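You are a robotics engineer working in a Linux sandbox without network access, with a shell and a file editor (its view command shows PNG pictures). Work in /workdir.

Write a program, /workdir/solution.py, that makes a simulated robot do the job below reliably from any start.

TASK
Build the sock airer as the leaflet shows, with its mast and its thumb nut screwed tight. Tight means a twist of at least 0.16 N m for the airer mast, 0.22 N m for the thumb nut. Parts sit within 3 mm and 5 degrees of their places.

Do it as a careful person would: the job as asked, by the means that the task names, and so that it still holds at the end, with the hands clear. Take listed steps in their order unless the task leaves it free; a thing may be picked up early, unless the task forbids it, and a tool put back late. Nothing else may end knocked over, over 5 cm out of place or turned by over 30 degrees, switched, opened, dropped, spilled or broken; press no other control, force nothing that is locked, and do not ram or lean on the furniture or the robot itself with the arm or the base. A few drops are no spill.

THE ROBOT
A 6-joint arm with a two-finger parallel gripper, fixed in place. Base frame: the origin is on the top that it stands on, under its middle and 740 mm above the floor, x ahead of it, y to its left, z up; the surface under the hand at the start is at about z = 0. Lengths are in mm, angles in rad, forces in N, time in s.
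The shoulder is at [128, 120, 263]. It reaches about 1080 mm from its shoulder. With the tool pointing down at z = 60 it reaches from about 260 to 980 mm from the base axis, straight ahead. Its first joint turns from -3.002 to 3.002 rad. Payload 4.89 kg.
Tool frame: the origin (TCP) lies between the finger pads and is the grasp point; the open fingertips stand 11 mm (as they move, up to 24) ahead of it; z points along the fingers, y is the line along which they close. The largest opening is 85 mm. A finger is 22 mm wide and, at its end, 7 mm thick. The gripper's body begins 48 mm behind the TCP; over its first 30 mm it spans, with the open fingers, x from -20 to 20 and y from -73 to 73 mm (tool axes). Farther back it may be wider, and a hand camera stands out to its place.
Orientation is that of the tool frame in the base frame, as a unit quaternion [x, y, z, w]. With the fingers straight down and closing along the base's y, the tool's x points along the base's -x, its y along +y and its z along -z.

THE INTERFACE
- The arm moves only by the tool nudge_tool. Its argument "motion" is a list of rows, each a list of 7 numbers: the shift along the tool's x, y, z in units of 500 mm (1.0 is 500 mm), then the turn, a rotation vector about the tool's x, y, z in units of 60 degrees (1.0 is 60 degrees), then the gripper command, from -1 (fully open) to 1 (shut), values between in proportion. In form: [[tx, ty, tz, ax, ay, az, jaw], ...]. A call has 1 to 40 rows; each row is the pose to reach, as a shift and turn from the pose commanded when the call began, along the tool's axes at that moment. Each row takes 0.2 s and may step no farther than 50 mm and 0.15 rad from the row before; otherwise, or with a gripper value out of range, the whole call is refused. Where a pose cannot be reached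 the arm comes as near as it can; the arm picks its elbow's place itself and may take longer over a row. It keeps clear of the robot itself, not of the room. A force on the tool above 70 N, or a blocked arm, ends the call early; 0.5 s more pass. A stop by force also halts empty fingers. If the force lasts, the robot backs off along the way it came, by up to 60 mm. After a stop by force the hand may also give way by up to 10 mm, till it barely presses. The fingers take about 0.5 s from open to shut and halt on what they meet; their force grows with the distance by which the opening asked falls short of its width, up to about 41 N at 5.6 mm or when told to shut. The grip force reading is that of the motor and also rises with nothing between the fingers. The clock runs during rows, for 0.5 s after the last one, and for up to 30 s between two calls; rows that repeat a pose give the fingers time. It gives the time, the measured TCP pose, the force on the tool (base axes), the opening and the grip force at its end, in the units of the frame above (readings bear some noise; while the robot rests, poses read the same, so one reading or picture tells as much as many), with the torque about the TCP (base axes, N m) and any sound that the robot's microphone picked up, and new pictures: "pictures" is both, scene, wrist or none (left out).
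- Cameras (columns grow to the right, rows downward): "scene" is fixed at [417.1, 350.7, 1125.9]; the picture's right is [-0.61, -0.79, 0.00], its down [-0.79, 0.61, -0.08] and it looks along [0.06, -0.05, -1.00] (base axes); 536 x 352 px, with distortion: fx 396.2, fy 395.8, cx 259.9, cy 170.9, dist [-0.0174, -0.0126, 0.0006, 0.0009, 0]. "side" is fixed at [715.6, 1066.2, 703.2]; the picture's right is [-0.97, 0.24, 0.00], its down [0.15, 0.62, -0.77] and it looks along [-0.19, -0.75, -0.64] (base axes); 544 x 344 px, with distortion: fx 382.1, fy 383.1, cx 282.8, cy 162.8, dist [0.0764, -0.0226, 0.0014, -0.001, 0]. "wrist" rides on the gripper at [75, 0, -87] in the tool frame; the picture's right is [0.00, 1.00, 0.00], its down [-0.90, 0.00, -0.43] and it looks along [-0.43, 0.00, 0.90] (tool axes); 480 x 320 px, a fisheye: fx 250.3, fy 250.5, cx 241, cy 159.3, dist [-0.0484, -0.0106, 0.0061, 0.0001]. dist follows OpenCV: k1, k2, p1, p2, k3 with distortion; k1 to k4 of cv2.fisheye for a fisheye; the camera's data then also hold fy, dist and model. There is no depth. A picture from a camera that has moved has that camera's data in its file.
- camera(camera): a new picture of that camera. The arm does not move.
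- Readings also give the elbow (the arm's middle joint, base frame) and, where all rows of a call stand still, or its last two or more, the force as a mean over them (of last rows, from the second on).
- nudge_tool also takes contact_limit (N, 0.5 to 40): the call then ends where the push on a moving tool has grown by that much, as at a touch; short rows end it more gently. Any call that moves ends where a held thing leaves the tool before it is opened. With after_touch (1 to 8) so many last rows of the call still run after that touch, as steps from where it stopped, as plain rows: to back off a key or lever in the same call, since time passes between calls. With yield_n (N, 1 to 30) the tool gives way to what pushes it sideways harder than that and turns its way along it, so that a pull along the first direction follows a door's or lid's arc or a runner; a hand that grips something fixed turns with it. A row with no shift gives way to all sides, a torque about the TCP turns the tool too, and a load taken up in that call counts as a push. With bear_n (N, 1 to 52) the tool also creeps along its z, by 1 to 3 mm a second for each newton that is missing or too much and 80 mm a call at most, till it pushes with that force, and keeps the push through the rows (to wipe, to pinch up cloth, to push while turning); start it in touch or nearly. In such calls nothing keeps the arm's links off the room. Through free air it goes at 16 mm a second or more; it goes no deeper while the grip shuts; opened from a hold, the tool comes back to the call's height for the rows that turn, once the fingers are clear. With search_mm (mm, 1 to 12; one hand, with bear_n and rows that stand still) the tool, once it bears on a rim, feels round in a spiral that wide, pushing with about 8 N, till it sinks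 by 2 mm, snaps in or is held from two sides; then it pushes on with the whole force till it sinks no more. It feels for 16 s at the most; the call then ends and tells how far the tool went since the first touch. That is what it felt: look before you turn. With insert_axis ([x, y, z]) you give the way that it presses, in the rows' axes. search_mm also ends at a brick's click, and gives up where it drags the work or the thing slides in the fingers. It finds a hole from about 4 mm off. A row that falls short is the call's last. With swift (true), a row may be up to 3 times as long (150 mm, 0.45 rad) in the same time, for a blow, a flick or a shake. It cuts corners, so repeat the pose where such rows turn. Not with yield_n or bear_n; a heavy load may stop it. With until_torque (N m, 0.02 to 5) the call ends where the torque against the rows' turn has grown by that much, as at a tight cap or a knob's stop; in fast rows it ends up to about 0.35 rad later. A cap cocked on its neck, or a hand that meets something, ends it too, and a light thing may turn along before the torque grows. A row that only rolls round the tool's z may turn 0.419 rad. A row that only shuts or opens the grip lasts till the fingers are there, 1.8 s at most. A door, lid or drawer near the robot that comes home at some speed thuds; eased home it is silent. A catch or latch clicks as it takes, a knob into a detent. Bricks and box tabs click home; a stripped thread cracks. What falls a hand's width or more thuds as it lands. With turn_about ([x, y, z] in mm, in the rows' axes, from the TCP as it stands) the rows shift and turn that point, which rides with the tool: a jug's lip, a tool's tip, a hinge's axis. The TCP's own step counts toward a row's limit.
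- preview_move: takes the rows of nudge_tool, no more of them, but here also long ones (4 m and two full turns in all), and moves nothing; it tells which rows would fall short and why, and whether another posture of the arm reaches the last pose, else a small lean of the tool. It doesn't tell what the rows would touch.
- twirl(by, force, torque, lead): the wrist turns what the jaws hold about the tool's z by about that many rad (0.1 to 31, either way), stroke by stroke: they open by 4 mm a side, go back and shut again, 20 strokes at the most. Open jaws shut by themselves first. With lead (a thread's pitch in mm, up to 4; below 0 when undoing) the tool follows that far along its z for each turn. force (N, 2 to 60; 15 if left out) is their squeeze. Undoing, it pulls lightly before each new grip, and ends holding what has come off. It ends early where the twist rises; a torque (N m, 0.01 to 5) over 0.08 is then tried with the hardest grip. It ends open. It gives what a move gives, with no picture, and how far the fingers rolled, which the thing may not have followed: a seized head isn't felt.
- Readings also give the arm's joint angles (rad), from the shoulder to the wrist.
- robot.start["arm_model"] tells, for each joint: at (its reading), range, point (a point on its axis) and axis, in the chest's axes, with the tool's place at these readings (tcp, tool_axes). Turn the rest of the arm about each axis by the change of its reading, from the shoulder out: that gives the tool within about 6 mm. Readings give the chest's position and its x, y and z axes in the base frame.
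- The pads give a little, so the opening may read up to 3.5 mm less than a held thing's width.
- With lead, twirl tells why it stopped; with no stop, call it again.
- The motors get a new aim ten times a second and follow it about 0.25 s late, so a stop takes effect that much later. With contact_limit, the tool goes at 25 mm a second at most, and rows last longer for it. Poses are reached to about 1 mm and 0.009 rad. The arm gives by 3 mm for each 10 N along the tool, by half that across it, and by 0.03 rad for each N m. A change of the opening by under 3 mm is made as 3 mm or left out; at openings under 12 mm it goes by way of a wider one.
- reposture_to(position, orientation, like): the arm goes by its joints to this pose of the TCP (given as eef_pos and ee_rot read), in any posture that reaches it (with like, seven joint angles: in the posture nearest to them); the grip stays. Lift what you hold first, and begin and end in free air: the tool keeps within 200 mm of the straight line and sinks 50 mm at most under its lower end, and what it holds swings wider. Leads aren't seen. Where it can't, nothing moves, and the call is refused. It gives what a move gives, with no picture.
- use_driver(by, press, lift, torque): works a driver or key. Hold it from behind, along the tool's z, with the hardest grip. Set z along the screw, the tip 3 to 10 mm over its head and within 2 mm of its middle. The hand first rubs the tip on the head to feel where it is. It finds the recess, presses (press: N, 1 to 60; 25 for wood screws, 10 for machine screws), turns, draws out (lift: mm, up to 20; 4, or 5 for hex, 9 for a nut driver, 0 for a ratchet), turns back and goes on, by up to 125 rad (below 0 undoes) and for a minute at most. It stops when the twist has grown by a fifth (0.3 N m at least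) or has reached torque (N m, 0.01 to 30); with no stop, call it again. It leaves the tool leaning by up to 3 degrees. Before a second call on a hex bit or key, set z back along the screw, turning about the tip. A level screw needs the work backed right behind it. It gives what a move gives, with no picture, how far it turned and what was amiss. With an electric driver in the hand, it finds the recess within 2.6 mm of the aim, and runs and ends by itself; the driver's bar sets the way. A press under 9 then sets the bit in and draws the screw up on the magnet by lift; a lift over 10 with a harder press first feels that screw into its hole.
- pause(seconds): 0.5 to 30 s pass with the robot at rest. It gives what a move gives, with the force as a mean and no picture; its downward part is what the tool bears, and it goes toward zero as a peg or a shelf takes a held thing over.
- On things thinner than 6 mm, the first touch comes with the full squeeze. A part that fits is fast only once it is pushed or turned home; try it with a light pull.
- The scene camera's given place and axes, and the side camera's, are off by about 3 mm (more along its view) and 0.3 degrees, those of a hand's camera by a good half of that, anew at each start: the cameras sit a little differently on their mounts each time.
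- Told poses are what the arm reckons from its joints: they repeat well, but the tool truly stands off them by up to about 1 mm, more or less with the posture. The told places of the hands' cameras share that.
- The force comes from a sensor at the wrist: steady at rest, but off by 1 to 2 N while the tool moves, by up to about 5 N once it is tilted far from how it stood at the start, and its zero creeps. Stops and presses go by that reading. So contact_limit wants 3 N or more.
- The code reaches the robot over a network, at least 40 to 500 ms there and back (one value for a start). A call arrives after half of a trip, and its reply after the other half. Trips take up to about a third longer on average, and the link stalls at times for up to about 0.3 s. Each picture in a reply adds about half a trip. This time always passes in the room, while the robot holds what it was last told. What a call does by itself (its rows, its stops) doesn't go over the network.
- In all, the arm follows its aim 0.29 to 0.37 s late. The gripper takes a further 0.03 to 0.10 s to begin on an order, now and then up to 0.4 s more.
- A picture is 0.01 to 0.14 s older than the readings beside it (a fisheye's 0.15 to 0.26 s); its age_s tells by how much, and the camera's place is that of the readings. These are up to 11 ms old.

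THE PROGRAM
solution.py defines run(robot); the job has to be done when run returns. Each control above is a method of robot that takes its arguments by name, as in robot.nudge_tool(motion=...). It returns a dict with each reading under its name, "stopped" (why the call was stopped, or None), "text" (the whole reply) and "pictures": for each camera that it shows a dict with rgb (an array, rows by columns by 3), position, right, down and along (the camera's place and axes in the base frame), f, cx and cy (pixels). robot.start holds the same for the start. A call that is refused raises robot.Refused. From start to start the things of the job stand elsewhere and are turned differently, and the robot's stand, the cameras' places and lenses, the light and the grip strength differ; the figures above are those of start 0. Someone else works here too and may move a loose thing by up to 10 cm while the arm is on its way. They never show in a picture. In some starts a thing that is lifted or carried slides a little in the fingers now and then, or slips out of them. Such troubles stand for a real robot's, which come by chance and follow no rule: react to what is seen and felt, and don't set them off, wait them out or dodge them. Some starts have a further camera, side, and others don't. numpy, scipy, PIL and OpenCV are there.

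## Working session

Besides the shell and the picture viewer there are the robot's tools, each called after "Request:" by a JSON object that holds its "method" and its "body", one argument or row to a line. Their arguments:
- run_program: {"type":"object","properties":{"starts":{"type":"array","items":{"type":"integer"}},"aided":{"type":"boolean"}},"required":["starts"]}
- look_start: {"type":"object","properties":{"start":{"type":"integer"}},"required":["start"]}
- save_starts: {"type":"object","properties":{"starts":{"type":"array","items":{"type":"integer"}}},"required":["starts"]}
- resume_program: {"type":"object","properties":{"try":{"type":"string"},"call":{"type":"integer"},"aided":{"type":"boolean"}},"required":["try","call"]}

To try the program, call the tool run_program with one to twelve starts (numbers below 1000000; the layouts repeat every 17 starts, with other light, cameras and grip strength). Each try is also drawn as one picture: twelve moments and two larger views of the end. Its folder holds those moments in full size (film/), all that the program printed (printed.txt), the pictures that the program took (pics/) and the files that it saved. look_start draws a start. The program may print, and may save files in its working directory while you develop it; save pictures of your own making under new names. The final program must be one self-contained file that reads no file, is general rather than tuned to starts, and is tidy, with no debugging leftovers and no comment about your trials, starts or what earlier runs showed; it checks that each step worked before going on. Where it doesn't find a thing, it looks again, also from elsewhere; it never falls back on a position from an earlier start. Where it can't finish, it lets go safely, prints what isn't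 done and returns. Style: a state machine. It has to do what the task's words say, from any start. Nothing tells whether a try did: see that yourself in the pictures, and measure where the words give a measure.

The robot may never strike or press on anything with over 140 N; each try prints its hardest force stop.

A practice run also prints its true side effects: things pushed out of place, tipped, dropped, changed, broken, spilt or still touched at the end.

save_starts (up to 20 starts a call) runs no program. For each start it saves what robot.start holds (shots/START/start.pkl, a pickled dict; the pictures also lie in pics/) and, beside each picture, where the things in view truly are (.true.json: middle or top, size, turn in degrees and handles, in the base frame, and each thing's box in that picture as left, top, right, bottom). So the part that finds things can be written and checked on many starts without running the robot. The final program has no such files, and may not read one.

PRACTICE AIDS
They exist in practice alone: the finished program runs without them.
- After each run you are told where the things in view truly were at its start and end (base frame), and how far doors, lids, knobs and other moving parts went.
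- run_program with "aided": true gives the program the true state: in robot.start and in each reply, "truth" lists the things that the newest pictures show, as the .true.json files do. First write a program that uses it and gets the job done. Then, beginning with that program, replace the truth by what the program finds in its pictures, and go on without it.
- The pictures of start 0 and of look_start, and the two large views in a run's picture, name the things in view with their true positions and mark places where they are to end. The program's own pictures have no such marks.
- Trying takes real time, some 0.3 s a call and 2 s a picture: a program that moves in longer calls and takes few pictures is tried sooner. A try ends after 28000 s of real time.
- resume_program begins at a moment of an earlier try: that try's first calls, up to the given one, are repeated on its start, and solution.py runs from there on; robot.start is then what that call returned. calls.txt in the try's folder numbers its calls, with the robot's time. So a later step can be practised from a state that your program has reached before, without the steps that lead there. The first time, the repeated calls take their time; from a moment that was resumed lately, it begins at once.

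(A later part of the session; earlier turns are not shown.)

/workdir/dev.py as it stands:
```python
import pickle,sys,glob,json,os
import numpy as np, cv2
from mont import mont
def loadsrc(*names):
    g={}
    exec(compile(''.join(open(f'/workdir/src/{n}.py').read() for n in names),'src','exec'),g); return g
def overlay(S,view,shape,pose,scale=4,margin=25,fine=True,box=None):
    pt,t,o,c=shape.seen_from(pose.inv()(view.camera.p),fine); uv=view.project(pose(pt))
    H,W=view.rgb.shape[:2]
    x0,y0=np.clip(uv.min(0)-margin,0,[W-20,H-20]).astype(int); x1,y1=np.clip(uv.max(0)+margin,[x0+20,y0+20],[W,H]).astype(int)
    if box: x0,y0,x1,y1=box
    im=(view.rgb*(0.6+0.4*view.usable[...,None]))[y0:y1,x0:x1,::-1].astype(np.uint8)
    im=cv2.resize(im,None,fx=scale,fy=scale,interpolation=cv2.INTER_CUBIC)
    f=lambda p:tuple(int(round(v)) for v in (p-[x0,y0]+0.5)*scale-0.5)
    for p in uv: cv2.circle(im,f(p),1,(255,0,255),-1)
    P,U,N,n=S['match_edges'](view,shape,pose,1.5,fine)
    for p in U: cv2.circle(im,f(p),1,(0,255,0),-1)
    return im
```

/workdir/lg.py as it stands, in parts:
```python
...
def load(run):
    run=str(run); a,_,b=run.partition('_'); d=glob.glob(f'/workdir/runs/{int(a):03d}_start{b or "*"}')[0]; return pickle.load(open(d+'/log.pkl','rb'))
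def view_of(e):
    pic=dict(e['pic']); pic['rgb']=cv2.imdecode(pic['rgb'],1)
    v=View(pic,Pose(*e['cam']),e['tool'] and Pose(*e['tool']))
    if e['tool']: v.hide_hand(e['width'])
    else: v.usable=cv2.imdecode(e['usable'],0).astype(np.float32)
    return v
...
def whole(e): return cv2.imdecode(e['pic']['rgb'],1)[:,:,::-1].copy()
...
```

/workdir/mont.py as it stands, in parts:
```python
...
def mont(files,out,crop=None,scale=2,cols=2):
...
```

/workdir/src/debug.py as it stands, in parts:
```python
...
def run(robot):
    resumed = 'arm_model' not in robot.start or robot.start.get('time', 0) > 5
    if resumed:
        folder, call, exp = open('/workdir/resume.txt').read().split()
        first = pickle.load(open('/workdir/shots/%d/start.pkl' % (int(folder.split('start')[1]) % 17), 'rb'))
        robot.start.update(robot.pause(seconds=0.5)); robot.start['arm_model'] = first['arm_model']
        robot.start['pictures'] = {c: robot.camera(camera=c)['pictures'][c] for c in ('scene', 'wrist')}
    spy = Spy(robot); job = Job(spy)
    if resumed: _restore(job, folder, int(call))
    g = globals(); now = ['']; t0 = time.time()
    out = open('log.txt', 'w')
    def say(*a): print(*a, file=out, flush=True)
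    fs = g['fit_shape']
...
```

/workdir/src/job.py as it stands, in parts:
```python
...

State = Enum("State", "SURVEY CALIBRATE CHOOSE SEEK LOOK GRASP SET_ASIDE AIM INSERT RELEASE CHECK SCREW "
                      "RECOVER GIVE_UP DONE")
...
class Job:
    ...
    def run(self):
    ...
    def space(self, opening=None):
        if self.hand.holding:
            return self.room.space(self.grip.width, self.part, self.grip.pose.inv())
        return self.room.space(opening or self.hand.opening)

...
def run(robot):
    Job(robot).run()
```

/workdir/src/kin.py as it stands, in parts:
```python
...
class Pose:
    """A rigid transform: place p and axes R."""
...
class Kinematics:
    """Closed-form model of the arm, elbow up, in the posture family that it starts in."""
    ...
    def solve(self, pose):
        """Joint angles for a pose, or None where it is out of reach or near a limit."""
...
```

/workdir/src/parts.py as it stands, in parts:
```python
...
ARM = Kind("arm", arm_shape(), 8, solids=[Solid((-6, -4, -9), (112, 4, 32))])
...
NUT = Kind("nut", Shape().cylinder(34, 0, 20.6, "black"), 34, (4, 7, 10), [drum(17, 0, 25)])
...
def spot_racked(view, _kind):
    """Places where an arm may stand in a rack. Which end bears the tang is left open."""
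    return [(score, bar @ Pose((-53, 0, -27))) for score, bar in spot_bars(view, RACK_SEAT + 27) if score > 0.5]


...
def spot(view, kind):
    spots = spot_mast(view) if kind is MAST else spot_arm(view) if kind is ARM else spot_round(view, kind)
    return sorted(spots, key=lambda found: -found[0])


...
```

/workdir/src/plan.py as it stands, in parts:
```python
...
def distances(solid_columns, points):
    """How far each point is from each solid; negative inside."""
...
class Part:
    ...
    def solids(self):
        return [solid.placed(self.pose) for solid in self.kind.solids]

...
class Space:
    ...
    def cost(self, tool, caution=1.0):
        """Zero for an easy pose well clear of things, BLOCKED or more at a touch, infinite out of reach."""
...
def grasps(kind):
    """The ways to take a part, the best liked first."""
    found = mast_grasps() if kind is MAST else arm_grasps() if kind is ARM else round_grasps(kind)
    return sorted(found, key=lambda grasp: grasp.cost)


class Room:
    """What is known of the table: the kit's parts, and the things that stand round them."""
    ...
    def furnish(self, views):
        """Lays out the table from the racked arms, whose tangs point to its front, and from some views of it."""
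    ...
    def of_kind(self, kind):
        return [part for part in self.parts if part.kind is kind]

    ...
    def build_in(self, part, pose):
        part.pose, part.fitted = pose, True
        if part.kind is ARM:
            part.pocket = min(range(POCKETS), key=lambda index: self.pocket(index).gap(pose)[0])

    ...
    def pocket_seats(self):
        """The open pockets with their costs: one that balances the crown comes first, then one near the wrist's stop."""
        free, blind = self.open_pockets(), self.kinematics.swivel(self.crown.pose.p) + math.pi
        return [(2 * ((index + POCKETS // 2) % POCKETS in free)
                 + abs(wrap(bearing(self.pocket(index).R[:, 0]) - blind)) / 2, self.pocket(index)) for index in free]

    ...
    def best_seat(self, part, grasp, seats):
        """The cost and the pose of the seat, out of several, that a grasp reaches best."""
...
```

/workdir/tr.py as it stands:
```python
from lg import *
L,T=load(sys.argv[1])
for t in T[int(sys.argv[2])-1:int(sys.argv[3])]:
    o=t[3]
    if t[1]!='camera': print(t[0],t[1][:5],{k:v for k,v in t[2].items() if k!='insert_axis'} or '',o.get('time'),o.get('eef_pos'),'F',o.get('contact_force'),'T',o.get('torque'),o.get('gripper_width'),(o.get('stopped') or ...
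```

Request:
{"method": "run_program", "body": {
  "starts": [18,23,26,34,36,39,47,49,42,44,46,50],
  "aided": true
}}

```text
start 18: the program ran to its end; ended at 764 s after 249 calls; force stops 0; side effects: none; picture: runs/033_start18/film.png
truly, at the start (base frame, mm): airer foot middle [375.0, -539.0, 25.0], turned 80.0 degrees; drip dish middle [135.0, -429.0, 11.0], turned 65.0 degrees; slotted crown middle [215.0, -232.0, 12.0], turned 44.0 degrees; airer arm middle [416.0, -223.0, 34.0], turned 0.0 degrees; airer arm middle [416.0, -265.0, 34.0], turned 0.0 degrees; airer arm middle [416.0, -307.0, 34.0], turned 0.0 degrees; airer arm middle [416.0, -743.0, 34.0], turned 0.0 degrees; airer arm middle [416.0, -785.0, 34.0], turned 0.0 degrees; airer arm middle [416.0, -827.0, 34.0], turned 0.0 degrees; locking disc middle [233.0, -797.0, 12.0], turned 64.0 degrees; airer mast middle [91.0, -687.0, 15.0], turned -94.0 degrees; thumb nut middle [207.0, -566.0, 13.0], turned -15.0 degrees; sock airer leaflet middle [611.0, -476.0, 133.0], turned -87.0 degrees
truly, at the end (base frame, mm): airer foot middle [375.0, -539.0, 25.0], turned 80.0 degrees; drip dish middle [375.0, -539.0, 25.0], turned 64.0 degrees; slotted crown middle [375.0, -539.0, 183.0], turned 22.0 degrees; airer arm middle [308.0, -566.0, 189.0], turned -158.0 degrees; airer arm middle [364.0, -611.0, 189.0], turned -98.0 degrees; airer arm middle [431.0, -584.0, 189.0], turned -38.0 degrees; airer arm middle [318.0, -494.0, 189.0], turned 142.0 degrees; airer arm middle [385.0, -468.0, 189.0], turned 82.0 degrees; airer arm middle [442.0, -512.0, 189.0], turned 22.0 degrees; locking disc middle [374.0, -539.0, 213.0], turned 35.0 degrees; airer mast middle [375.0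, -539.0, 133.0], turned 72.0 degrees; thumb nut middle [375.0, -539.0, 230.0], turned -41.0 degrees; sock airer leaflet middle [611.0, -476.0, 133.0], turned -87.0 degrees
calls 249 views 61 real 856 s

start 23: the program ran to its end; ended at 472 s after 210 calls; force stops 0; side effects: none; picture: runs/033_start23/film.png
truly, at the start (base frame, mm): airer foot middle [509.0, -264.0, 25.0], turned -179.0 degrees; drip dish middle [693.0, -219.0, 11.0], turned -177.0 degrees; slotted crown middle [604.0, -419.0, 12.0], turned 96.0 degrees; airer arm middle [877.0, -416.0, 34.0], turned -90.0 degrees; airer arm middle [835.0, -416.0, 34.0], turned -90.0 degrees; airer arm middle [793.0, -416.0, 34.0], turned -90.0 degrees; airer arm middle [357.0, -416.0, 34.0], turned -90.0 degrees; airer arm middle [315.0, -416.0, 34.0], turned -90.0 degrees; airer arm middle [273.0, -416.0, 34.0], turned -90.0 degrees; locking disc middle [184.0, -265.0, 8.0], turned -13.0 degrees; airer mast middle [358.0, -106.0, 15.0], turned -86.0 degrees; thumb nut middle [140.0, -410.0, 13.0], turned -146.0 degrees; sock airer leaflet middle [643.0, -604.0, 133.0], turned 175.0 degrees; wool rinse flask cap middle [128.0, -645.0, 177.0], turned -178.0 degrees
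truly, at the end (base frame, mm): airer foot middle [509.0, -264.0, 25.0], turned -179.0 degrees; drip dish middle [508.0, -264.0, 25.0], turned -178.0 degrees; slotted crown middle [509.0, -264.0, 184.0], turned 105.0 degrees; airer arm middle [877.0, -416.0, 34.0], turned -90.0 degrees; airer arm middle [835.0, -416.0, 34.0], turned -90.0 degrees; airer arm middle [793.0, -416.0, 34.0], turned -90.0 degrees; airer arm middle [490.0, -194.0, 184.0], turned 105.0 degrees; airer arm middle [314.0, -392.0, 46.0], turned -90.0 degrees; airer arm middle [273.0, -416.0, 34.0], turned -90.0 degrees; locking disc middle [184.0, -265.0, 8.0], turned -13.0 degrees; airer mast middle [509.0, -264.0, 133.0], turned -35.0 degrees; thumb nut middle [140.0, -410.0, 13.0], turned -146.0 degrees; wool rinse flask cap middle [128.0, -645.0, 177.0], turned -178.0 degrees; wool rinse flask middle [128.0, -645.0, 93.0], turned -178.0 degrees
grasp, crown: it slipped out of the fingers
grasp, arm: it slipped out of the fingers
grasp, arm: there is no room to take it
grasp, arm: there is no room to take it
grasp, arm: there is no room to take it
grasp, arm: there is no room to take it
grasp, arm: there is no room to take it
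grasp, arm: there is no room to take it
grasp, arm: there is no room to take it
grasp, arm: there is no room to take it
grasp, arm: there is no room to take it
grasp, arm: there is no room to take it
grasp, arm: there is no room to take it
grasp, arm: there is no room to take it
grasp, arm: there is no room to take it
not done: arm, arm, arm, arm, arm, disc, nut
calls 210 views 61 real 453 s

start 26: the program ran to its end; ended at 838 s after 350 calls; force stops 0; side effects: none; picture: runs/033_start26/film.png
truly, at the start (base frame, mm): airer foot middle [485.0, -277.0, 25.0], turned -137.0 degrees; drip dish middle [718.0, -127.0, 11.0], turned -38.0 degrees; slotted crown middle [909.0, -249.0, 12.0], turned 109.0 degrees; airer arm middle [827.0, -366.0, 34.0], turned -90.0 degrees; airer arm middle [785.0, -366.0, 34.0], turned -90.0 degrees; airer arm middle [743.0, -366.0, 34.0], turned -90.0 degrees; airer arm middle [307.0, -366.0, 34.0], turned -90.0 degrees; airer arm middle [265.0, -366.0, 34.0], turned -90.0 degrees; airer arm middle [223.0, -366.0, 34.0], turned -90.0 degrees; locking disc middle [515.0, -97.0, 4.0], turned 12.0 degrees; airer mast middle [102.0, -254.0, 16.0], turned 16.0 degrees; thumb nut middle [177.0, -361.0, 15.0], turned -1.0 degrees
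truly, at the end (base frame, mm): airer foot middle [484.0, -277.0, 25.0], turned -138.0 degrees; drip dish middle [484.0, -277.0, 25.0], turned -38.0 degrees; slotted crown middle [485.0, -277.0, 183.0], turned 102.0 degrees; airer arm middle [538.0, -229.0, 187.0], turned 42.0 degrees; airer arm middle [431.0, -325.0, 187.0], turned -138.0 degrees; airer arm middle [499.0, -348.0, 187.0], turned -78.0 degrees; airer arm middle [416.0, -254.0, 187.0], turned 162.0 degrees; airer arm middle [553.0, -300.0, 187.0], turned -18.0 degrees; airer arm middle [470.0, -207.0, 187.0], turned 102.0 degrees; locking disc middle [484.0, -277.0, 214.0], turned 13.0 degrees; airer mast middle [484.0, -277.0, 133.0], turned -84.0 degrees; thumb nut middle [177.0, -361.0, 15.0], turned -1.0 degrees
look, nut: the nut is not where it was
seek, nut: the nut is nowhere to be seen
look, nut: it has moved
look, nut: it has moved
look, nut: it has moved
look, nut: it has moved
look, nut: it has moved
look, nut: the nut is not where it was
look, nut: it has moved
look, nut: there is no clear way
look, nut: there is no clear way
look, nut: there is no clear way
look, nut: there is no clear way
look, nut: there is no clear way
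not done: nut
calls 350 views 86 real 749 s

start 34: the program ran to its end; ended at 828 s after 285 calls; force stops 0; side effects: none; picture: runs/033_start34/film.png
truly, at the start (base frame, mm): airer foot middle [574.0, 160.0, 25.0], turned 113.0 degrees; drip dish middle [551.0, 427.0, 11.0], turned 46.0 degrees; slotted crown middle [884.0, 554.0, 12.0], turned 68.0 degrees; airer arm middle [844.0, 397.0, 34.0], turned -45.0 degrees; airer arm middle [814.0, 367.0, 34.0], turned -45.0 degrees; airer arm middle [784.0, 337.0, 34.0], turned -45.0 degrees; airer arm middle [476.0, 29.0, 34.0], turned -45.0 degrees; airer arm middle [446.0, -1.0, 34.0], turned -45.0 degrees; airer arm middle [416.0, -30.0, 34.0], turned -45.0 degrees; locking disc middle [310.0, 128.0, 12.0], turned -159.0 degrees; airer mast middle [363.0, 299.0, 15.0], turned -7.0 degrees; thumb nut middle [238.0, -44.0, 13.0], turned 174.0 degrees
truly, at the end (base frame, mm): airer foot middle [574.0, 160.0, 25.0], turned 113.0 degrees; drip dish middle [574.0, 161.0, 25.0], turned 46.0 degrees; slotted crown middle [573.0, 160.0, 183.0], turned 105.0 degrees; airer arm middle [554.0, 230.0, 189.0], turned 105.0 degrees; airer arm middle [592.0, 90.0, 189.0], turned -75.0 degrees; airer arm middle [643.0, 142.0, 189.0], turned -15.0 degrees; airer arm middle [522.0, 109.0, 189.0], turned -135.0 degrees; airer arm middle [624.0, 211.0, 189.0], turned 45.0 degrees; airer arm middle [504.0, 179.0, 189.0], turned 165.0 degrees; locking disc middle [574.0, 160.0, 213.0], turned -174.0 degrees; airer mast middle [574.0, 160.0, 133.0], turned 22.0 degrees; thumb nut middle [574.0, 160.0, 230.0], turned 150.0 degrees; sock airer leaflet middle [782.0, 66.0, 133.0], turned -134.0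 degrees
calls 285 views 61 real 925 s

start 36: the program ran to its end; ended at 804 s after 303 calls; force stops 0; side effects: none; picture: runs/033_start36/film.png
truly, at the start (base frame, mm): airer foot middle [681.0, 213.0, 25.0], turned 77.0 degrees; drip dish middle [439.0, 309.0, 11.0], turned -110.0 degrees; slotted crown middle [713.0, 552.0, 12.0], turned -4.0 degrees; airer arm middle [879.0, 361.0, 34.0], turned -45.0 degrees; airer arm middle [849.0, 332.0, 34.0], turned -45.0 degrees; airer arm middle [820.0, 302.0, 34.0], turned -45.0 degrees; airer arm middle [511.0, -6.0, 34.0], turned -45.0 degrees; airer arm middle [482.0, -36.0, 34.0], turned -45.0 degrees; airer arm middle [452.0, -66.0, 34.0], turned -45.0 degrees; locking disc middle [618.0, 44.0, 4.0], turned -134.0 degrees; airer mast middle [457.0, 98.0, 15.0], turned -136.0 degrees; thumb nut middle [337.0, 205.0, 13.0], turned -46.0 degrees; sock airer leaflet middle [807.0, 3.0, 133.0], turned -134.0 degrees
truly, at the end (base frame, mm): airer foot middle [680.0, 212.0, 25.0], turned 76.0 degrees; drip dish middle [681.0, 212.0, 25.0], turned -110.0 degrees; slotted crown middle [681.0, 212.0, 183.0], turned -35.0 degrees; airer arm middle [739.0, 170.0, 189.0], turned -36.0 degrees; airer arm middle [673.0, 140.0, 189.0], turned -96.0 degrees; airer arm middle [688.0, 284.0, 189.0], turned 84.0 degrees; airer arm middle [622.0, 255.0, 189.0], turned 144.0 degrees; airer arm middle [615.0, 183.0, 189.0], turned -156.0 degrees; airer arm middle [746.0, 242.0, 189.0], turned 24.0 degrees; locking disc middle [680.0, 212.0, 213.0], turned 127.0 degrees; airer mast middle [680.0, 212.0, 133.0], turned 5.0 degrees; thumb nut middle [680.0, 212.0, 230.0], turned -162.0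 degrees; sock airer leaflet middle [807.0, 3.0, 133.0], turned -134.0 degrees
aim, arm: it has swung in the fingers
calls 303 views 64 real 898 s

start 39: the program ran to its end; ended at 766 s after 281 calls; force stops 0; side effects: none; picture: runs/033_start39/film.png
truly, at the start (base frame, mm): airer foot middle [486.0, 242.0, 25.0], turned -40.0 degrees; drip dish middle [675.0, 151.0, 11.0], turned 143.0 degrees; slotted crown middle [545.0, 395.0, 12.0], turned 16.0 degrees; airer arm middle [879.0, 290.0, 34.0], turned -45.0 degrees; airer arm middle [849.0, 261.0, 34.0], turned -45.0 degrees; airer arm middle [820.0, 231.0, 34.0], turned -45.0 degrees; airer arm middle [511.0, -77.0, 34.0], turned -45.0 degrees; airer arm middle [482.0, -107.0, 34.0], turned -45.0 degrees; airer arm middle [452.0, -137.0, 34.0], turned -45.0 degrees; locking disc middle [369.0, 143.0, 4.0], turned 71.0 degrees; airer mast middle [558.0, 28.0, 15.0], turned -66.0 degrees; thumb nut middle [389.0, -175.0, 13.0], turned -52.0 degrees
truly, at the end (base frame, mm): airer foot middle [486.0, 242.0, 25.0], turned -40.0 degrees; drip dish middle [486.0, 243.0, 25.0], turned 144.0 degrees; slotted crown middle [486.0, 242.0, 183.0], turned 46.0 degrees; airer arm middle [467.0, 312.0, 189.0], turned 105.0 degrees; airer arm middle [556.0, 224.0, 189.0], turned -15.0 degrees; airer arm middle [538.0, 293.0, 189.0], turned 45.0 degrees; airer arm middle [435.0, 191.0, 189.0], turned -135.0 degrees; airer arm middle [417.0, 261.0, 189.0], turned 165.0 degrees; airer arm middle [505.0, 173.0, 189.0], turned -75.0 degrees; locking disc middle [486.0, 242.0, 213.0], turned 43.0 degrees; airer mast middle [486.0, 242.0, 133.0], turned 63.0 degrees; thumb nut middle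 [486.0, 242.0, 230.0], turned -67.0 degrees
calls 281 views 63 real 860 s

start 47: the program ran to its end; ended at 821 s after 274 calls; force stops 0; side effects: none; picture: runs/033_start47/film.png
truly, at the start (base frame, mm): airer foot middle [398.0, -488.0, 25.0], turned 161.0 degrees; drip dish middle [104.0, -513.0, 11.0], turned -135.0 degrees; slotted crown middle [186.0, -349.0, 12.0], turned 3.0 degrees; airer arm middle [416.0, -223.0, 34.0], turned 0.0 degrees; airer arm middle [416.0, -265.0, 34.0], turned 0.0 degrees; airer arm middle [416.0, -307.0, 34.0], turned 0.0 degrees; airer arm middle [416.0, -743.0, 34.0], turned 0.0 degrees; airer arm middle [416.0, -785.0, 34.0], turned 0.0 degrees; airer arm middle [416.0, -827.0, 34.0], turned 0.0 degrees; locking disc middle [302.0, -738.0, 9.0], turned 135.0 degrees; airer mast middle [351.0, -887.0, 17.0], turned -45.0 degrees; thumb nut middle [126.0, -795.0, 13.0], turned 42.0 degrees; sock clip pot cap middle [637.0, -58.0, 52.0], turned -92.0 degrees; sock clip pot middle [637.0, -58.0, 28.0], turned -92.0 degrees; sock airer leaflet middle [633.0, -463.0, 133.0], turned -89.0 degrees; mesh bag carton middle [634.0, 67.0, 75.0], turned -91.0 degrees
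truly, at the end (base frame, mm): airer foot middle [398.0, -488.0, 25.0], turned 161.0 degrees; drip dish middle [399.0, -488.0, 25.0], turned -132.0 degrees; slotted crown middle [398.0, -488.0, 183.0], turned -33.0 degrees; airer arm middle [459.0, -527.0, 189.0], turned -33.0 degrees; airer arm middle [394.0, -560.0, 189.0], turned -93.0 degrees; airer arm middle [402.0, -416.0, 189.0], turned 87.0 degrees; airer arm middle [337.0, -449.0, 189.0], turned 147.0 degrees; airer arm middle [463.0, -455.0, 189.0], turned 27.0 degrees; airer arm middle [334.0, -521.0, 189.0], turned -153.0 degrees; locking disc middle [398.0, -487.0, 213.0], turned 104.0 degrees; airer mast middle [398.0, -488.0, 133.0], turned 116.0 degrees; thumb nut middle [398.0, -488.0, 230.0], turned 17.0 degrees; sock airer leaflet middle [633.0, -463.0, 133.0], turned -89.0 degrees
grasp, dish: it has moved
calls 274 views 63 real 914 s

start 49: the program ran to its end; ended at 880 s after 321 calls; force stops 0; side effects: none; picture: runs/033_start49/film.png
truly, at the start (base frame, mm): airer foot middle [539.0, 210.0, 25.0], turned 164.0 degrees; drip dish middle [615.0, 526.0, 11.0], turned 127.0 degrees; slotted crown middle [854.0, 385.0, 12.0], turned 148.0 degrees; airer arm middle [773.0, 326.0, 34.0], turned -45.0 degrees; airer arm middle [743.0, 296.0, 34.0], turned -45.0 degrees; airer arm middle [713.0, 267.0, 34.0], turned -45.0 degrees; airer arm middle [405.0, -42.0, 34.0], turned -45.0 degrees; airer arm middle [375.0, -71.0, 34.0], turned -45.0 degrees; airer arm middle [346.0, -101.0, 34.0], turned -45.0 degrees; locking disc middle [342.0, 230.0, 4.0], turned 112.0 degrees; airer mast middle [466.0, -7.0, 15.0], turned -92.0 degrees; thumb nut middle [214.0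, -124.0, 13.0], turned -25.0 degrees; wool rinse flask cap middle [405.0, -366.0, 177.0], turned -133.0 degrees; wool rinse flask middle [405.0, -366.0, 93.0], turned -133.0 degrees; sock airer leaflet middle [746.0, 12.0, 133.0], turned -135.0 degrees
truly, at the end (base frame, mm): airer foot middle [539.0, 210.0, 25.0], turned 164.0 degrees; drip dish middle [539.0, 209.0, 25.0], turned 127.0 degrees; slotted crown middle [539.0, 210.0, 183.0], turned 178.0 degrees; airer arm middle [467.0, 213.0, 189.0], turned 178.0 degrees; airer arm middle [573.0, 146.0, 189.0], turned -62.0 degrees; airer arm middle [505.0, 274.0, 189.0], turned 118.0 degrees; airer arm middle [611.0, 207.0, 189.0], turned -2.0 degrees; airer arm middle [577.0, 271.0, 189.0], turned 58.0 degrees; airer arm middle [500.0, 149.0, 189.0], turned -122.0 degrees; locking disc middle [539.0, 210.0, 213.0], turned 45.0 degrees; airer mast middle [539.0, 210.0, 133.0], turned 22.0 degrees; thumb nut middle [539.0, 210.0, 230.0], turned -109.0 degrees; sock airer leaflet middle [746.0, 12.0, 133.0], turned -135.0 degrees
grasp, dish: it slipped out of the fingers
grasp, dish: it slipped out of the fingers
calls 321 views 79 real 982 s

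start 42: the program ran to its end; ended at 758 s after 290 calls; force stops 0; side effects: none; picture: runs/033_start42/film.png
truly, at the start (base frame, mm): airer foot middle [497.0, 90.0, 25.0], turned -44.0 degrees; drip dish middle [462.0, 559.0, 11.0], turned 64.0 degrees; slotted crown middle [657.0, 166.0, 12.0], turned -116.0 degrees; airer arm middle [773.0, 326.0, 34.0], turned -45.0 degrees; airer arm middle [743.0, 296.0, 34.0], turned -45.0 degrees; airer arm middle [714.0, 266.0, 34.0], turned -45.0 degrees; airer arm middle [405.0, -42.0, 34.0], turned -45.0 degrees; airer arm middle [375.0, -71.0, 34.0], turned -45.0 degrees; airer arm middle [346.0, -101.0, 34.0], turned -45.0 degrees; locking disc middle [580.0, 300.0, 4.0], turned 84.0 degrees; airer mast middle [377.0, 107.0, 15.0], turned -115.0 degrees; thumb nut middle [294.0, 183.0, 13.0], turned 98.0 degrees
truly, at the end (base frame, mm): airer foot middle [497.0, 91.0, 25.0], turned -45.0 degrees; drip dish middle [496.0, 91.0, 25.0], turned 62.0 degrees; slotted crown middle [497.0, 92.0, 183.0], turned -98.0 degrees; airer arm middle [507.0, 163.0, 189.0], turned 82.0 degrees; airer arm middle [486.0, 20.0, 189.0], turned -98.0 degrees; airer arm middle [554.0, 47.0, 189.0], turned -38.0 degrees; airer arm middle [429.0, 65.0, 189.0], turned -158.0 degrees; airer arm middle [563.0, 119.0, 189.0], turned 22.0 degrees; airer arm middle [440.0, 136.0, 189.0], turned 142.0 degrees; locking disc middle [497.0, 91.0, 213.0], turned 49.0 degrees; airer mast middle [497.0, 91.0, 133.0], turned 16.0 degrees; thumb nut middle [497.0, 91.0, 230.0], turned 42.0 degrees; sock airer leaflet middle [669.0, -64.0, 133.0], turned -135.0 degrees
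calls 290 views 61 real 899 s

start 44: the program ran to its end; ended at 778 s after 270 calls; force stops 0; side effects: none; picture: runs/033_start44/film.png
truly, at the start (base frame, mm): airer foot middle [584.0, -316.0, 25.0], turned 95.0 degrees; drip dish middle [954.0, -131.0, 11.0], turned 136.0 degrees; slotted crown middle [972.0, -409.0, 12.0], turned -122.0 degrees; airer arm middle [877.0, -416.0, 34.0], turned -90.0 degrees; airer arm middle [835.0, -416.0, 34.0], turned -90.0 degrees; airer arm middle [793.0, -416.0, 34.0], turned -90.0 degrees; airer arm middle [357.0, -416.0, 34.0], turned -90.0 degrees; airer arm middle [315.0, -416.0, 34.0], turned -90.0 degrees; airer arm middle [273.0, -416.0, 34.0], turned -90.0 degrees; locking disc middle [314.0, -131.0, 4.0], turned 125.0 degrees; airer mast middle [454.0, -122.0, 15.0], turned -54.0 degrees; thumb nut middle [556.0, -471.0, 13.0], turned -89.0 degrees
truly, at the end (base frame, mm): airer foot middle [584.0, -316.0, 25.0], turned 94.0 degrees; drip dish middle [585.0, -316.0, 25.0], turned 135.0 degrees; slotted crown middle [584.0, -315.0, 183.0], turned -137.0 degrees; airer arm middle [531.0, -364.0, 189.0], turned -138.0 degrees; airer arm middle [569.0, -244.0, 189.0], turned 102.0 degrees; airer arm middle [516.0, -293.0, 189.0], turned 162.0 degrees; airer arm middle [653.0, -337.0, 189.0], turned -17.0 degrees; airer arm middle [600.0, -386.0, 189.0], turned -78.0 degrees; airer arm middle [638.0, -266.0, 189.0], turned 43.0 degrees; locking disc middle [585.0, -316.0, 213.0], turned 92.0 degrees; airer mast middle [584.0, -316.0, 133.0], turned -40.0 degrees; thumb nut middle [584.0, -316.0, 230.0], turned -130.0 degrees; sock airer leaflet middle [544.0, -619.0,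 133.0], turned -177.0 degrees
grasp, disc: it has moved
calls 270 views 63 real 933 s

start 46: the program ran to its end; ended at 460 s after 195 calls; force stops 0; side effects: none; picture: runs/033_start46/film.png
truly, at the start (base frame, mm): airer foot middle [428.0, 318.0, 25.0], turned -98.0 degrees; drip dish middle [591.0, 573.0, 11.0], turned 119.0 degrees; slotted crown middle [603.0, 161.0, 12.0], turned 85.0 degrees; airer arm middle [844.0, 397.0, 34.0], turned -45.0 degrees; airer arm middle [814.0, 367.0, 34.0], turned -45.0 degrees; airer arm middle [784.0, 337.0, 34.0], turned -45.0 degrees; airer arm middle [476.0, 29.0, 34.0], turned -45.0 degrees; airer arm middle [446.0, -1.0, 34.0], turned -45.0 degrees; airer arm middle [416.0, -30.0, 34.0], turned -45.0 degrees; locking disc middle [543.0, 62.0, 4.0], turned 16.0 degrees; airer mast middle [359.0, -68.0, 15.0], turned 162.0 degrees; thumb nut middle [536.0, -123.0, 13.0], turned 172.0 degrees; sock airer leaflet middle [790.0, 39.0, 133.0], turned -136.0 degrees
truly, at the end (base frame, mm): airer foot middle [428.0, 318.0, 25.0], turned -98.0 degrees; drip dish middle [428.0, 318.0, 25.0], turned 119.0 degrees; slotted crown middle [428.0, 319.0, 183.0], turned 115.0 degrees; airer arm middle [844.0, 397.0, 34.0], turned -45.0 degrees; airer arm middle [814.0, 367.0, 34.0], turned -45.0 degrees; airer arm middle [784.0, 337.0, 34.0], turned -45.0 degrees; airer arm middle [387.0, 259.0, 187.0], turned -125.0 degrees; airer arm middle [446.0, -1.0, 34.0], turned -45.0 degrees; airer arm middle [469.0, 377.0, 187.0], turned 55.0 degrees; locking disc middle [543.0, 62.0, 4.0], turned 16.0 degrees; airer mast middle [428.0, 318.0, 133.0], turned 15.0 degrees; thumb nut middle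 [536.0, -123.0, 13.0], turned 172.0 degrees; sock airer leaflet middle [790.0, 39.0, 133.0], turned -136.0 degrees; sock clip pot cap middle [1116.0, 357.0, 52.0], turned -137.0 degrees; sock clip pot middle [1116.0, 357.0, 28.0], turned -137.0 degrees
grasp, arm: there is no room to take it
grasp, arm: there is no room to take it
grasp, arm: there is no room to take it
grasp, arm: there is no room to take it
grasp, arm: there is no room to take it
grasp, arm: there is no room to take it
grasp, arm: there is no room to take it
grasp, arm: there is no room to take it
grasp, arm: there is no room to take it
grasp, arm: there is no room to take it
grasp, arm: there is no room to take it
grasp, arm: there is no room to take it
grasp, arm: there is no room to take it
grasp, arm: there is no room to take it
not done: arm, arm, arm, arm, disc, nut
calls 195 views 50 real 462 s

start 50: the program ran to its end; ended at 881 s after 290 calls; force stops 0; side effects: none; picture: runs/033_start50/film.png
truly, at the start (base frame, mm): airer foot middle [506.0, 284.0, 25.0], turned 140.0 degrees; drip dish middle [554.0, 492.0, 11.0], turned 31.0 degrees; slotted crown middle [634.0, 379.0, 12.0], turned 53.0 degrees; airer arm middle [808.0, 361.0, 34.0], turned -45.0 degrees; airer arm middle [779.0, 332.0, 34.0], turned -45.0 degrees; airer arm middle [749.0, 302.0, 34.0], turned -45.0 degrees; airer arm middle [441.0, -6.0, 34.0], turned -45.0 degrees; airer arm middle [411.0, -36.0, 34.0], turned -45.0 degrees; airer arm middle [381.0, -66.0, 34.0], turned -45.0 degrees; locking disc middle [602.0, 132.0, 4.0], turned 28.0 degrees; airer mast middle [283.0, 65.0, 21.0], turned -114.0 degrees; thumb nut middle [350.0, 308.0, 13.0], turned 18.0 degrees; sock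 airer leaflet middle [716.0, -19.0, 133.0], turned -132.0 degrees; wool rinse flask cap middle [441.0, -330.0, 177.0], turned -133.0 degrees; wool rinse flask middle [441.0, -330.0, 93.0], turned -133.0 degrees
truly, at the end (base frame, mm): airer foot middle [505.0, 284.0, 25.0], turned 139.0 degrees; drip dish middle [505.0, 283.0, 25.0], turned 30.0 degrees; slotted crown middle [506.0, 284.0, 183.0], turned 94.0 degrees; airer arm middle [571.0, 251.0, 189.0], turned -26.0 degrees; airer arm middle [566.0, 324.0, 189.0], turned 34.0 degrees; airer arm middle [446.0, 244.0, 189.0], turned -146.0 degrees; airer arm middle [441.0, 316.0, 189.0], turned 154.0 degrees; airer arm middle [511.0, 212.0, 189.0], turned -86.0 degrees; airer arm middle [502.0, 356.0, 189.0], turned 93.0 degrees; locking disc middle [506.0, 283.0, 213.0], turned -21.0 degrees; airer mast middle [505.0, 284.0, 133.0], turned 12.0 degrees; thumb nut middle [505.0, 284.0, 230.0], turned -56.0 degrees; sock airer leaflet middle [716.0, -19.0, 133.0], turned -132.0 degrees
calls 290 views 61 real 1016 s
```

```bash
cd /workdir
grep -c leant runs/033*/log.txt | tr '\n' ' '; for s in 23 49 36; do python3 - <<E
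from lg import *
L,T=load('33_$s')
for i,t in enumerate(T):
    o=t[3]
    if t[1]=='nudge_tool' and ('left' in (o.get('stopped') or '') or 'sound' in t[4] or 'thud' in t[4]): print($s,t[0],'from',T[i-1][3].get('eef_pos'),'to',o['eef_pos'],o['gripper_width'],o['stopped'],'|',t[4][:100])
E
done; grep -n -A22 "TROUBLE Slipped" runs/033_start23/log.txt | tail -24 | cut -c1-170 | grep -v "fit arm 0.[0-3]"
```

```text
runs/033_start18/log.txt:0 runs/033_start23/log.txt:0 runs/033_start26/log.txt:0 runs/033_start34/log.txt:0 runs/033_start36/log.txt:0 runs/033_start39/log.txt:0 runs/033_start42/log.txt:0 runs/033_start44/log.txt:0 runs/033_start46/log.txt:0 runs/033_start47/log.txt:0 runs/033_start49/log.txt:0 runs/033_start50/log.txt:0 23 85 from [604.2, -420.3, 26.9] to [607.3, -428.9, 105.6] 0.0 stopped in row 4: the held thing left the tool; the commanded pose is now the measured one | 
23 143 from [314.9, -388.6, 65.9] to [314.7, -388.3, 146.3] 0.0 stopped in row 4: the held thing left the tool; the commanded pose is now the measured one | 
49 31 from [613.9, 526.4, 29.0] to [613.9, 526.1, 108.7] 0.0 stopped in row 4: the held thing left the tool; the commanded pose is now the measured one | 
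49 56 from [613.0, 526.4, 29.2] to [613.0, 526.4, 109.2] 0.0 stopped in row 4: the held thing left the tool; the commanded pose is now the measured one | 
--
211:  TROUBLE Slipped('it slipped out of the fingers')
212-    #143 nudge_tool [314.7, -388.3, 146.3] F [0.6, 0.1, -0.2] w 0.0 | stopped in row 4: the held thing left the tool; the commanded pose is now t 
213-    grip [25.   0.  43.5] [ 0.  0. -1.] open 26 cost 1.5 w 0.0 aside False
214-RECOVER arm call 143 t 383
215-SEEK arm call 145 t 385
216-    view 41 scene_view call 146 tcp [ 314.8 -388.1  226.3]
217-    view 42 wrist_view call 148 tcp [ 421.4 -233.4  320. ]
218-    view 43 wrist_view call 151 tcp [ 421.9 -232.7  320.6]
219-    view 44 wrist_view call 153 tcp [ 664.8 -390.8  319.7]
220-    view 45 wrist_view call 156 tcp [ 665.1 -389.9  320.3]
221-    view 46 scene_view call 157 tcp [ 665.1 -389.9  320.3]
222-    view 47 wrist_view call 159 tcp [ 319.1 -381.3  150. ]
223-      fit arm 0.81 222 moved [-9.39  0.    0.  ] [0.  0.  0.4] at [ 316.1 -336.8   22.5]
224-      fit arm 0.81 222 moved [-0.4   5.68  0.  ] [0.  0.  0.5] at [ 316.1 -336.9   22.5]
225-      fit arm 0.83 228 moved [0.47 4.99 0.  ] [0.  0.  0.5] at [ 301.5 -442.4   22.5]
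226-      fit arm 0.77 246 moved [-0.31  6.37  0.  ] [0.  0.  0.5] at [ 310.1 -338.4    9. ]
227-      fit arm 0.69 222 moved [0.85 9.09 0.  ] [0.  0.  0.4] at [ 295.8 -440.6    9. ]
228-LOOK arm call 159 t 407
229-    view 48 wrist_view call 161 tcp [ 304.2 -382.   149.9]
230-      fit arm 0.83 266 moved [ 0.74 -0.48  0.  ] [0.  0.  1.6] at [ 310.8 -338.9    9. ]
231-GRASP arm call 161 t 409
232-  TROUBLE Trouble('there is no room to take it')
233-RECOVER arm call 161 t 409
```

```bash
cd /workdir && python3 lg.py 33_23 39 40 47 48 && python3 - <<'E'
from lg import *
L,T=load('33_23')
for i in (38,39,40,47): print(i,L[i]['state'],L[i]['tool'][0].round(),[(t['centre'],t['yaw'],t['tilt'],t['size']) for t in L[i]['truth'] if t['name'].endswith('arm') and abs(t['centre'][0]-314)<10])
E
python3 tr.py 33_23 137 144 | cut -c1-150
```

```text
38 CHECK [ 497. -221.  262.] [([315.0, -416.0, 34.0], -90.0, 0, [118.0, 8.0, 41.0])]
39 LOOK [ 314. -388.  137.] [([315.0, -416.0, 34.0], -90.0, 0, [118.0, 8.0, 41.0])]
40 GRASP [ 314. -388.   70.] [([315.0, -416.0, 34.0], -90.0, 0, [118.0, 8.0, 41.0])]
47 SEEK [ 319. -381.  150.] [([314.0, -392.0, 46.0], -90.0, 17, [118.0, 8.0, 41.0])]
138 nudge  371.8 [315.1, -388.4, 146.1] F [0.3, 0.2, 0.0] T [-0.01, 0.02, 0.02] 25.5  mean force: [0.36, 0.17, -0.16]
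139 nudge {'contact_limit': 5.0} 375.8 [314.3, -387.8, 69.8] F [0.2, 0.2, 0.1] T [0.01, 0.01, 0.04] 25.5  
141 nudge {'contact_limit': 5.0} 377.6 [314.9, -388.6, 65.8] F [0.1, 0.3, 0.2] T [-0.01, -0.03, 0.05] 25.5  
142 nudge  378.9 [314.9, -388.6, 65.9] F [0.4, 0.3, -0.1] T [0.01, 0.03, 0.04] 8.1  mean force: [0.2, 0.33, 0.15]
143 nudge  380.3 [314.7, -388.3, 146.3] F [0.6, 0.1, -0.2] T [0.01, 0.06, 0.04] 0.0 stopped in row 4: the held thing left the tool; the commande 
144 nudge  381.7 [314.7, -388.3, 146.2] F [0.6, -0.2, -0.4] T [0.05, 0.06, 0.04] 26.0  mean force: [0.55, -0.08, -0.28]
```

View /workdir/v/a.png

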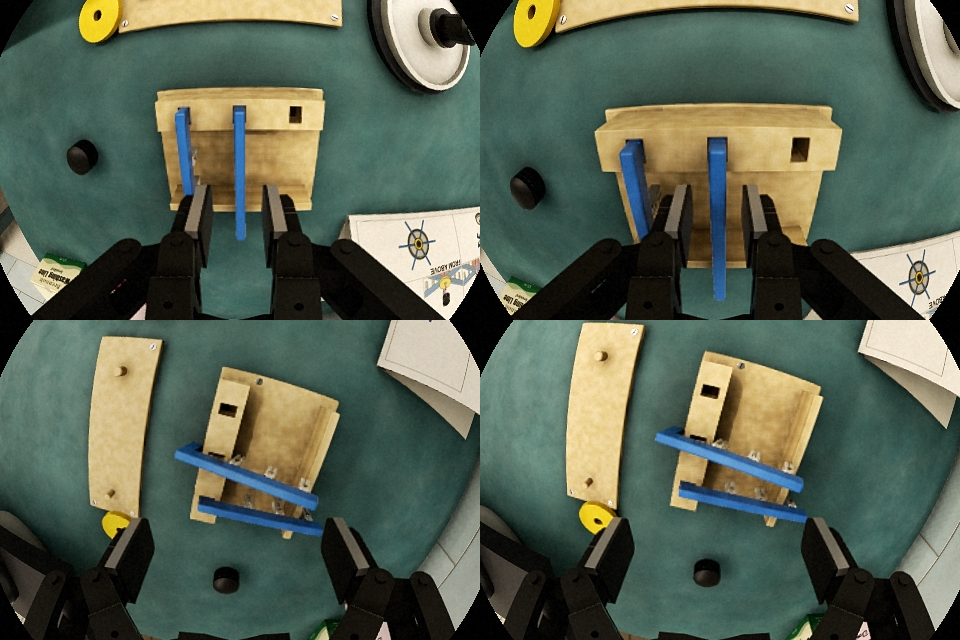

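```bash
cd /workdir && cat >> lg.py <<'E'
def room_at(run,i):
    L,_=load(run); st=pickle.load(open('/workdir/shots/%d/start.pkl'%(int(run.split('_')[1])%17),'rb')); room=Room(Kinematics(st))
    def put(e):
        for p,(n,fitted,pose) in zip(room.parts,e['parts']): p.fitted,p.pose=fitted,pose and Pose(*pose)
    put([e for e in L if e['state']=='CALIBRATE'][0]); room.furnish([view_of(e) for e in L if e['state']=='SURVEY']); put(L[i])
    for a in room.of_kind(ARM):
        if a.fitted: room.build_in(a,a.pose)
    return L,room
def worst(room,part,tool,op):
    sp=room.space(op,part); q=room.kinematics.solve(tool)
    if q is None: return 'unreachable'
    d=distances(sp.solids,tool(sp.balls[:,:3]))-sp.balls[:,3]; i=np.unravel_index((d/sp.comfort[:,None]).argmin(),d.shape)
    return 'cost %.1f q %s hand gap %.1f ball %s solid at %s high %s'%(sp.cost(tool),q.round(2),d[i],sp.balls[i[1]].round(),sp.solids[0][i[0]].round(),sp.solids[3][i[0]])
E
sed -i 's/^if __name__==.__main__.:$/def main():/' lg.py; echo "if __name__=='__main__': main()" >> lg.py
cat > t41.py <<'E'
from lg import *
L,room=room_at('33_46',-1)
for a in room.of_kind(ARM): print(a.fitted,a.pose.p.round(1),a.pose.R[:,0],a.pocket)
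a=min((p for p in room.of_kind(ARM) if not p.fitted),key=lambda p:np.linalg.norm(p.middle-room.foot.pose.p))
for g in grasps(ARM)[:4]: print(g.cost,worst(room,a,a.pose@g.pose,g.opening),room.best_seat(a,g,room.pocket_seats())[0])
E
python3 t41.py; grep -n -m1 -B12 "no room" runs/033_start46/log.txt | cut -c1-150; grep -n -m1 -B8 -A3 "TROUBLE" runs/033_start26/log.txt | cut -c1-150
```

```text
False [746.  376.3  22.5] [ 0.71 -0.7   0.  ] None
False [775.3 405.6  22.5] [ 0.71 -0.7   0.  ] None
False [803.8 434.1  22.5] [ 0.72 -0.7   0.  ] None
True [416.4 303.1 176.1] [-0.58 -0.82 -0.05] 3
True [438.2 334.1 177.9] [0.58 0.82 0.05] 0
False [746.1 374.2  22.5] [ 0.71 -0.71  0.  ] None
0.0 cost 0.5 q [0.3  0.95 1.18 2.14 1.57 1.08] hand gap 7.3 ball [-11.  13.  24.   0.] solid at [746. 376.  22.] high [112.   4.  32.] 2.3052084561994155
1.5 cost 0.4 q [0.3  0.94 1.18 2.12 1.57 1.08] hand gap 7.3 ball [-11.  13.  24.   0.] solid at [746. 376.  22.] high [112.   4.  32.] 2.3052084561994155
2 cost 150.0 q [ 0.18  0.96  1.77  3.41  1.16 -0.45] hand gap -2.5 ball [-11.  13.  24.   0.] solid at [746. 376.  22.] high [12.  21.  17.5] 152.91213536513462
2 cost 150.0 q [ 0.17  1.    1.78  3.55  1.11 -0.43] hand gap -2.5 ball [-11.  13.  24.   0.] solid at [746. 376.  22.] high [12.  21.  17.5] 153.7156461664248
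188-    #137 nudge_tool [452.5, 354.0, 212.5] F [0.1, 0.0, 0.2] w 8.0 | stopped in row 6: the force on the tool changed by as much as was asked; th 
189-    over seat -0.7 miss [-0.02 -0.21]
190-RELEASE arm call 137 t 402
191-CHECK arm call 139 t 405
192-    view 35 wrist_view call 140 tcp [451.5 351.7 262.4]
193-      fit arm 0.88 241 moved [1.25 0.82 1.07] [-6.3  3.6 -0.1] at [439.5 334.9 179. ]
194-    vs truth [-0.6 -0.1  4.5] tilt 3 foot [-1.3  0.3  0. ] tilt 0
195-CHOOSE arm call 140 t 406
196-LOOK arm call 140 t 406
197-    view 36 wrist_view call 142 tcp [771. 337. 150.]
198-      fit arm 0.93 255 moved [7.58 6.27 0.  ] [ 0.   0.  -1.2] at [746.6 374.1  22.5]
199-GRASP arm call 142 t 409
200:  TROUBLE Trouble('there is no room to take it')
310-      fit nut 0.27 12 moved [-9.1  -0.76 -0.01] [0. 0. 2.] at [ 770.4 -339.4   17. ]
311-      fit nut 0.14 10 moved [ 9.55 -4.19 -0.  ] [ 0.  -0.   8.2] at [ 783.9 -341.5   17. ]
312-      fit nut 0.17 12 moved [-3.06 -4.49 -0.01] [ 0.   0.  -1.8] at [ 813.2 -331.6   17. ]
313-      fit nut 0.11 8 moved [ 2.73 -7.9   0.01] [0.  0.  1.7] at [ 820.4 -340.2   17. ]
314-      fit nut 0.10 7 moved [-11.13   5.36  -0.04] [ 0.  0. -1.] at [ 810.3 -330.7   17. ]
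315-      fit nut 0.13 9 moved [11.2  -3.44  0.01] [ 0.   0.  18.8] at [ 846.7 -335.7   17. ]
316-      fit nut 0.18 13 moved [-8.29 -1.49 -0.01] [0.  0.  0.2] at [ 818.3 -338.9   17. ]
317-      fit nut 0.10 7 moved [-4.64 -5.85  0.  ] [ 0.   0.  -7.4] at [ 827.1 -341.9   17. ]
318:  TROUBLE Missing('the nut is not where it was')
319-RECOVER nut call 259 t 603
320-SEEK nut call 261 t 605
321-    view 55 scene_view call 262 tcp [ 878.8 -253.4  187. ]
```

```bash
cd /workdir && cat > t42.py <<'E'
from lg import *
ims=[]
for run in ('33_46','33_26'):
    L,_=load(run); print(run,[(p[0],p[2] and p[2][0].round().tolist()) for p in L[6]['parts'] if p[0] in ('arm','nut')])
    for i in range(5):
        v=view_of(L[i])
        if run=='33_46': print(i,[(round(s,2),p((53,0,0))[:2].round().tolist()) for s,p in spot_racked(v,ARM)])
        else: print(i,[(round(float(s),2),p.p[:2].round().tolist()) for s,p in spot(v,NUT) if p.R[2,2]>.9])
    ims+=[whole(L[0])[:320,:480],whole(L[1]),whole(L[2])]
mont(ims,'v/a.png',scale=1,cols=3)
E
python3 t42.py; grep -n "^LOOK\|^SEEK\|TROUBLE\|view" runs/033_start26/log.txt | sed -n '/LOOK nut/,$p' | cut -c1-90 | head -30
```

```text
33_46 [('arm', [746.0, 376.0, 22.0]), ('arm', [775.0, 406.0, 22.0]), ('arm', [804.0, 434.0, 22.0]), ('arm', [439.0, 71.0, 22.0]), ('arm', [380.0, 12.0, 22.0]), ('arm', [739.0, 368.0, 22.0]), ('nut', [534.0, -114.0, 0.0])]
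0 [(np.float64(0.95), [418.0, -38.0]), (np.float64(0.95), [448.0, -9.0]), (np.float64(0.95), [477.0, 21.0]), (np.float64(0.95), [783.0, 331.0]), (np.float64(0.91), [814.0, 359.0]), (np.float64(0.91), [843.0, 388.0])]
1 [(np.float64(0.96), [417.0, -26.0]), (np.float64(0.93), [446.0, 5.0]), (np.float64(0.96), [476.0, 33.0]), (np.float64(0.96), [780.0, 337.0]), (np.float64(0.96), [809.0, 366.0]), (np.float64(0.99), [839.0, 395.0])]
2 [(np.float64(0.95), [777.0, 331.0]), (np.float64(0.95), [806.0, 360.0]), (np.float64(0.95), [835.0, 389.0])]
3 [(np.float64(0.7), [474.0, 36.0]), (np.float64(0.95), [783.0, 335.0]), (np.float64(0.95), [812.0, 364.0]), (np.float64(0.95), [841.0, 393.0])]
4 [(np.float64(0.98), [482.0, 36.0]), (np.float64(0.99), [784.0, 339.0]), (np.float64(0.99), [813.0, 368.0]), (np.float64(0.99), [842.0, 397.0])]
33_26 [('arm', [744.0, -314.0, 22.0]), ('arm', [786.0, -314.0, 22.0]), ('arm', [827.0, -314.0, 22.0]), ('arm', [268.0, -316.0, 22.0]), ('arm', [223.0, -316.0, 22.0]), ('arm', [309.0, -314.0, 22.0]), ('nut', [879.0, -253.0, 0.0])]
0 [(0.47, [1236.0, -54.0]), (0.45, [7.0, -584.0]), (0.36, [118.0, -598.0]), (0.34, [14.0, 178.0]), (0.29, [890.0, -241.0]), (0.29, [1350.0, -72.0]), (0.28, [1316.0, -61.0]), (0.27, [1250.0, -168.0])]
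1 [(0.68, [883.0, -251.0]), (0.42, [2.0, -573.0]), (0.3, [109.0, -608.0]), (0.28, [279.0, -395.0]), (0.28, [170.0, -371.0]), (0.27, [119.0, -238.0])]
2 [(0.59, [879.0, -253.0]), (0.54, [841.0, 247.0]), (0.53, [589.0, 393.0]), (0.34, [793.0, 271.0]), (0.29, [743.0, -333.0]), (0.27, [618.0, 369.0]), (0.27, [-105.0, 390.0]), (0.27, [153.0, -237.0])]
3 [(0.66, [306.0, -332.0]), (0.53, [1095.0, 106.0]), (0.52, [888.0, -268.0]), (0.43, [1220.0, -340.0]), (0.43, [774.0, -414.0]), (0.4, [734.0, -332.0]), (0.37, [824.0, -414.0]), (0.37, [840.0, 250.0])]
4 [(0.47, [-15.0, -282.0]), (0.42, [165.0, -248.0]), (0.34, [306.0, -335.0]), (0.33, [62.0, -288.0]), (0.32, [825.0, -333.0]), (0.32, [118.0, -86.0]), (0.29, [761.0, -333.0]), (0.28, [777.0, -333.0])]
295:LOOK nut call 257 t 598
296:    view 54 wrist_view call 259 tcp [ 878.9 -253.3  106.9]
318:  TROUBLE Missing('the nut is not where it was')
320:SEEK nut call 261 t 605
321:    view 55 scene_view call 262 tcp [ 878.8 -253.4  187. ]
322:    view 56 wrist_view call 264 tcp [ 433.5 -211.1  319.8]
323:    view 57 wrist_view call 267 tcp [ 434.3 -212.3  320.1]
324:    view 58 wrist_view call 269 tcp [ 686.5 -354.6  319.8]
325:    view 59 wrist_view call 272 tcp [ 686.6 -353.9  320. ]
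326:    view 60 scene_view call 273 tcp [ 686.6 -353.9  320. ]
327:    view 61 wrist_view call 275 tcp [ 752.8 -413.5  150.2]
355:    view 62 wrist_view call 277 tcp [ 801.2 -412.6  150.5]
380:    view 63 wrist_view call 279 tcp [ 814.1 -333.4  150. ]
384:    view 64 wrist_view call 281 tcp [ 747.2 -330.6  149.9]
397:  TROUBLE Trouble('the nut is nowhere to be seen')
399:SEEK nut call 283 t 638
400:    view 65 scene_view call 284 tcp [ 748.  -330.8  230. ]
401:    view 66 wrist_view call 286 tcp [488.3  -8.1 321.2]
402:    view 67 wrist_view call 289 tcp [490.2  -6.2 320.2]
403:    view 68 wrist_view call 291 tcp [779.9 -10.1 319.8]
404:    view 69 wrist_view call 294 tcp [779.4 -11.  319.9]
405:    view 70 scene_view call 295 tcp [779.4 -11.  319.9]
406:    view 71 wrist_view call 297 tcp [ 63.1 207.3 148.3]
432:LOOK nut call 297 t 664
433:    view 72 wrist_view call 300 tcp [326.8 324.6  78.8]
459:  TROUBLE Trouble('it has moved')
461:LOOK nut call 302 t 674
462:    view 73 wrist_view call 304 tcp [126.2 351.   78.4]
488:  TROUBLE Trouble('it has moved')
490:LOOK nut call 306 t 679
```

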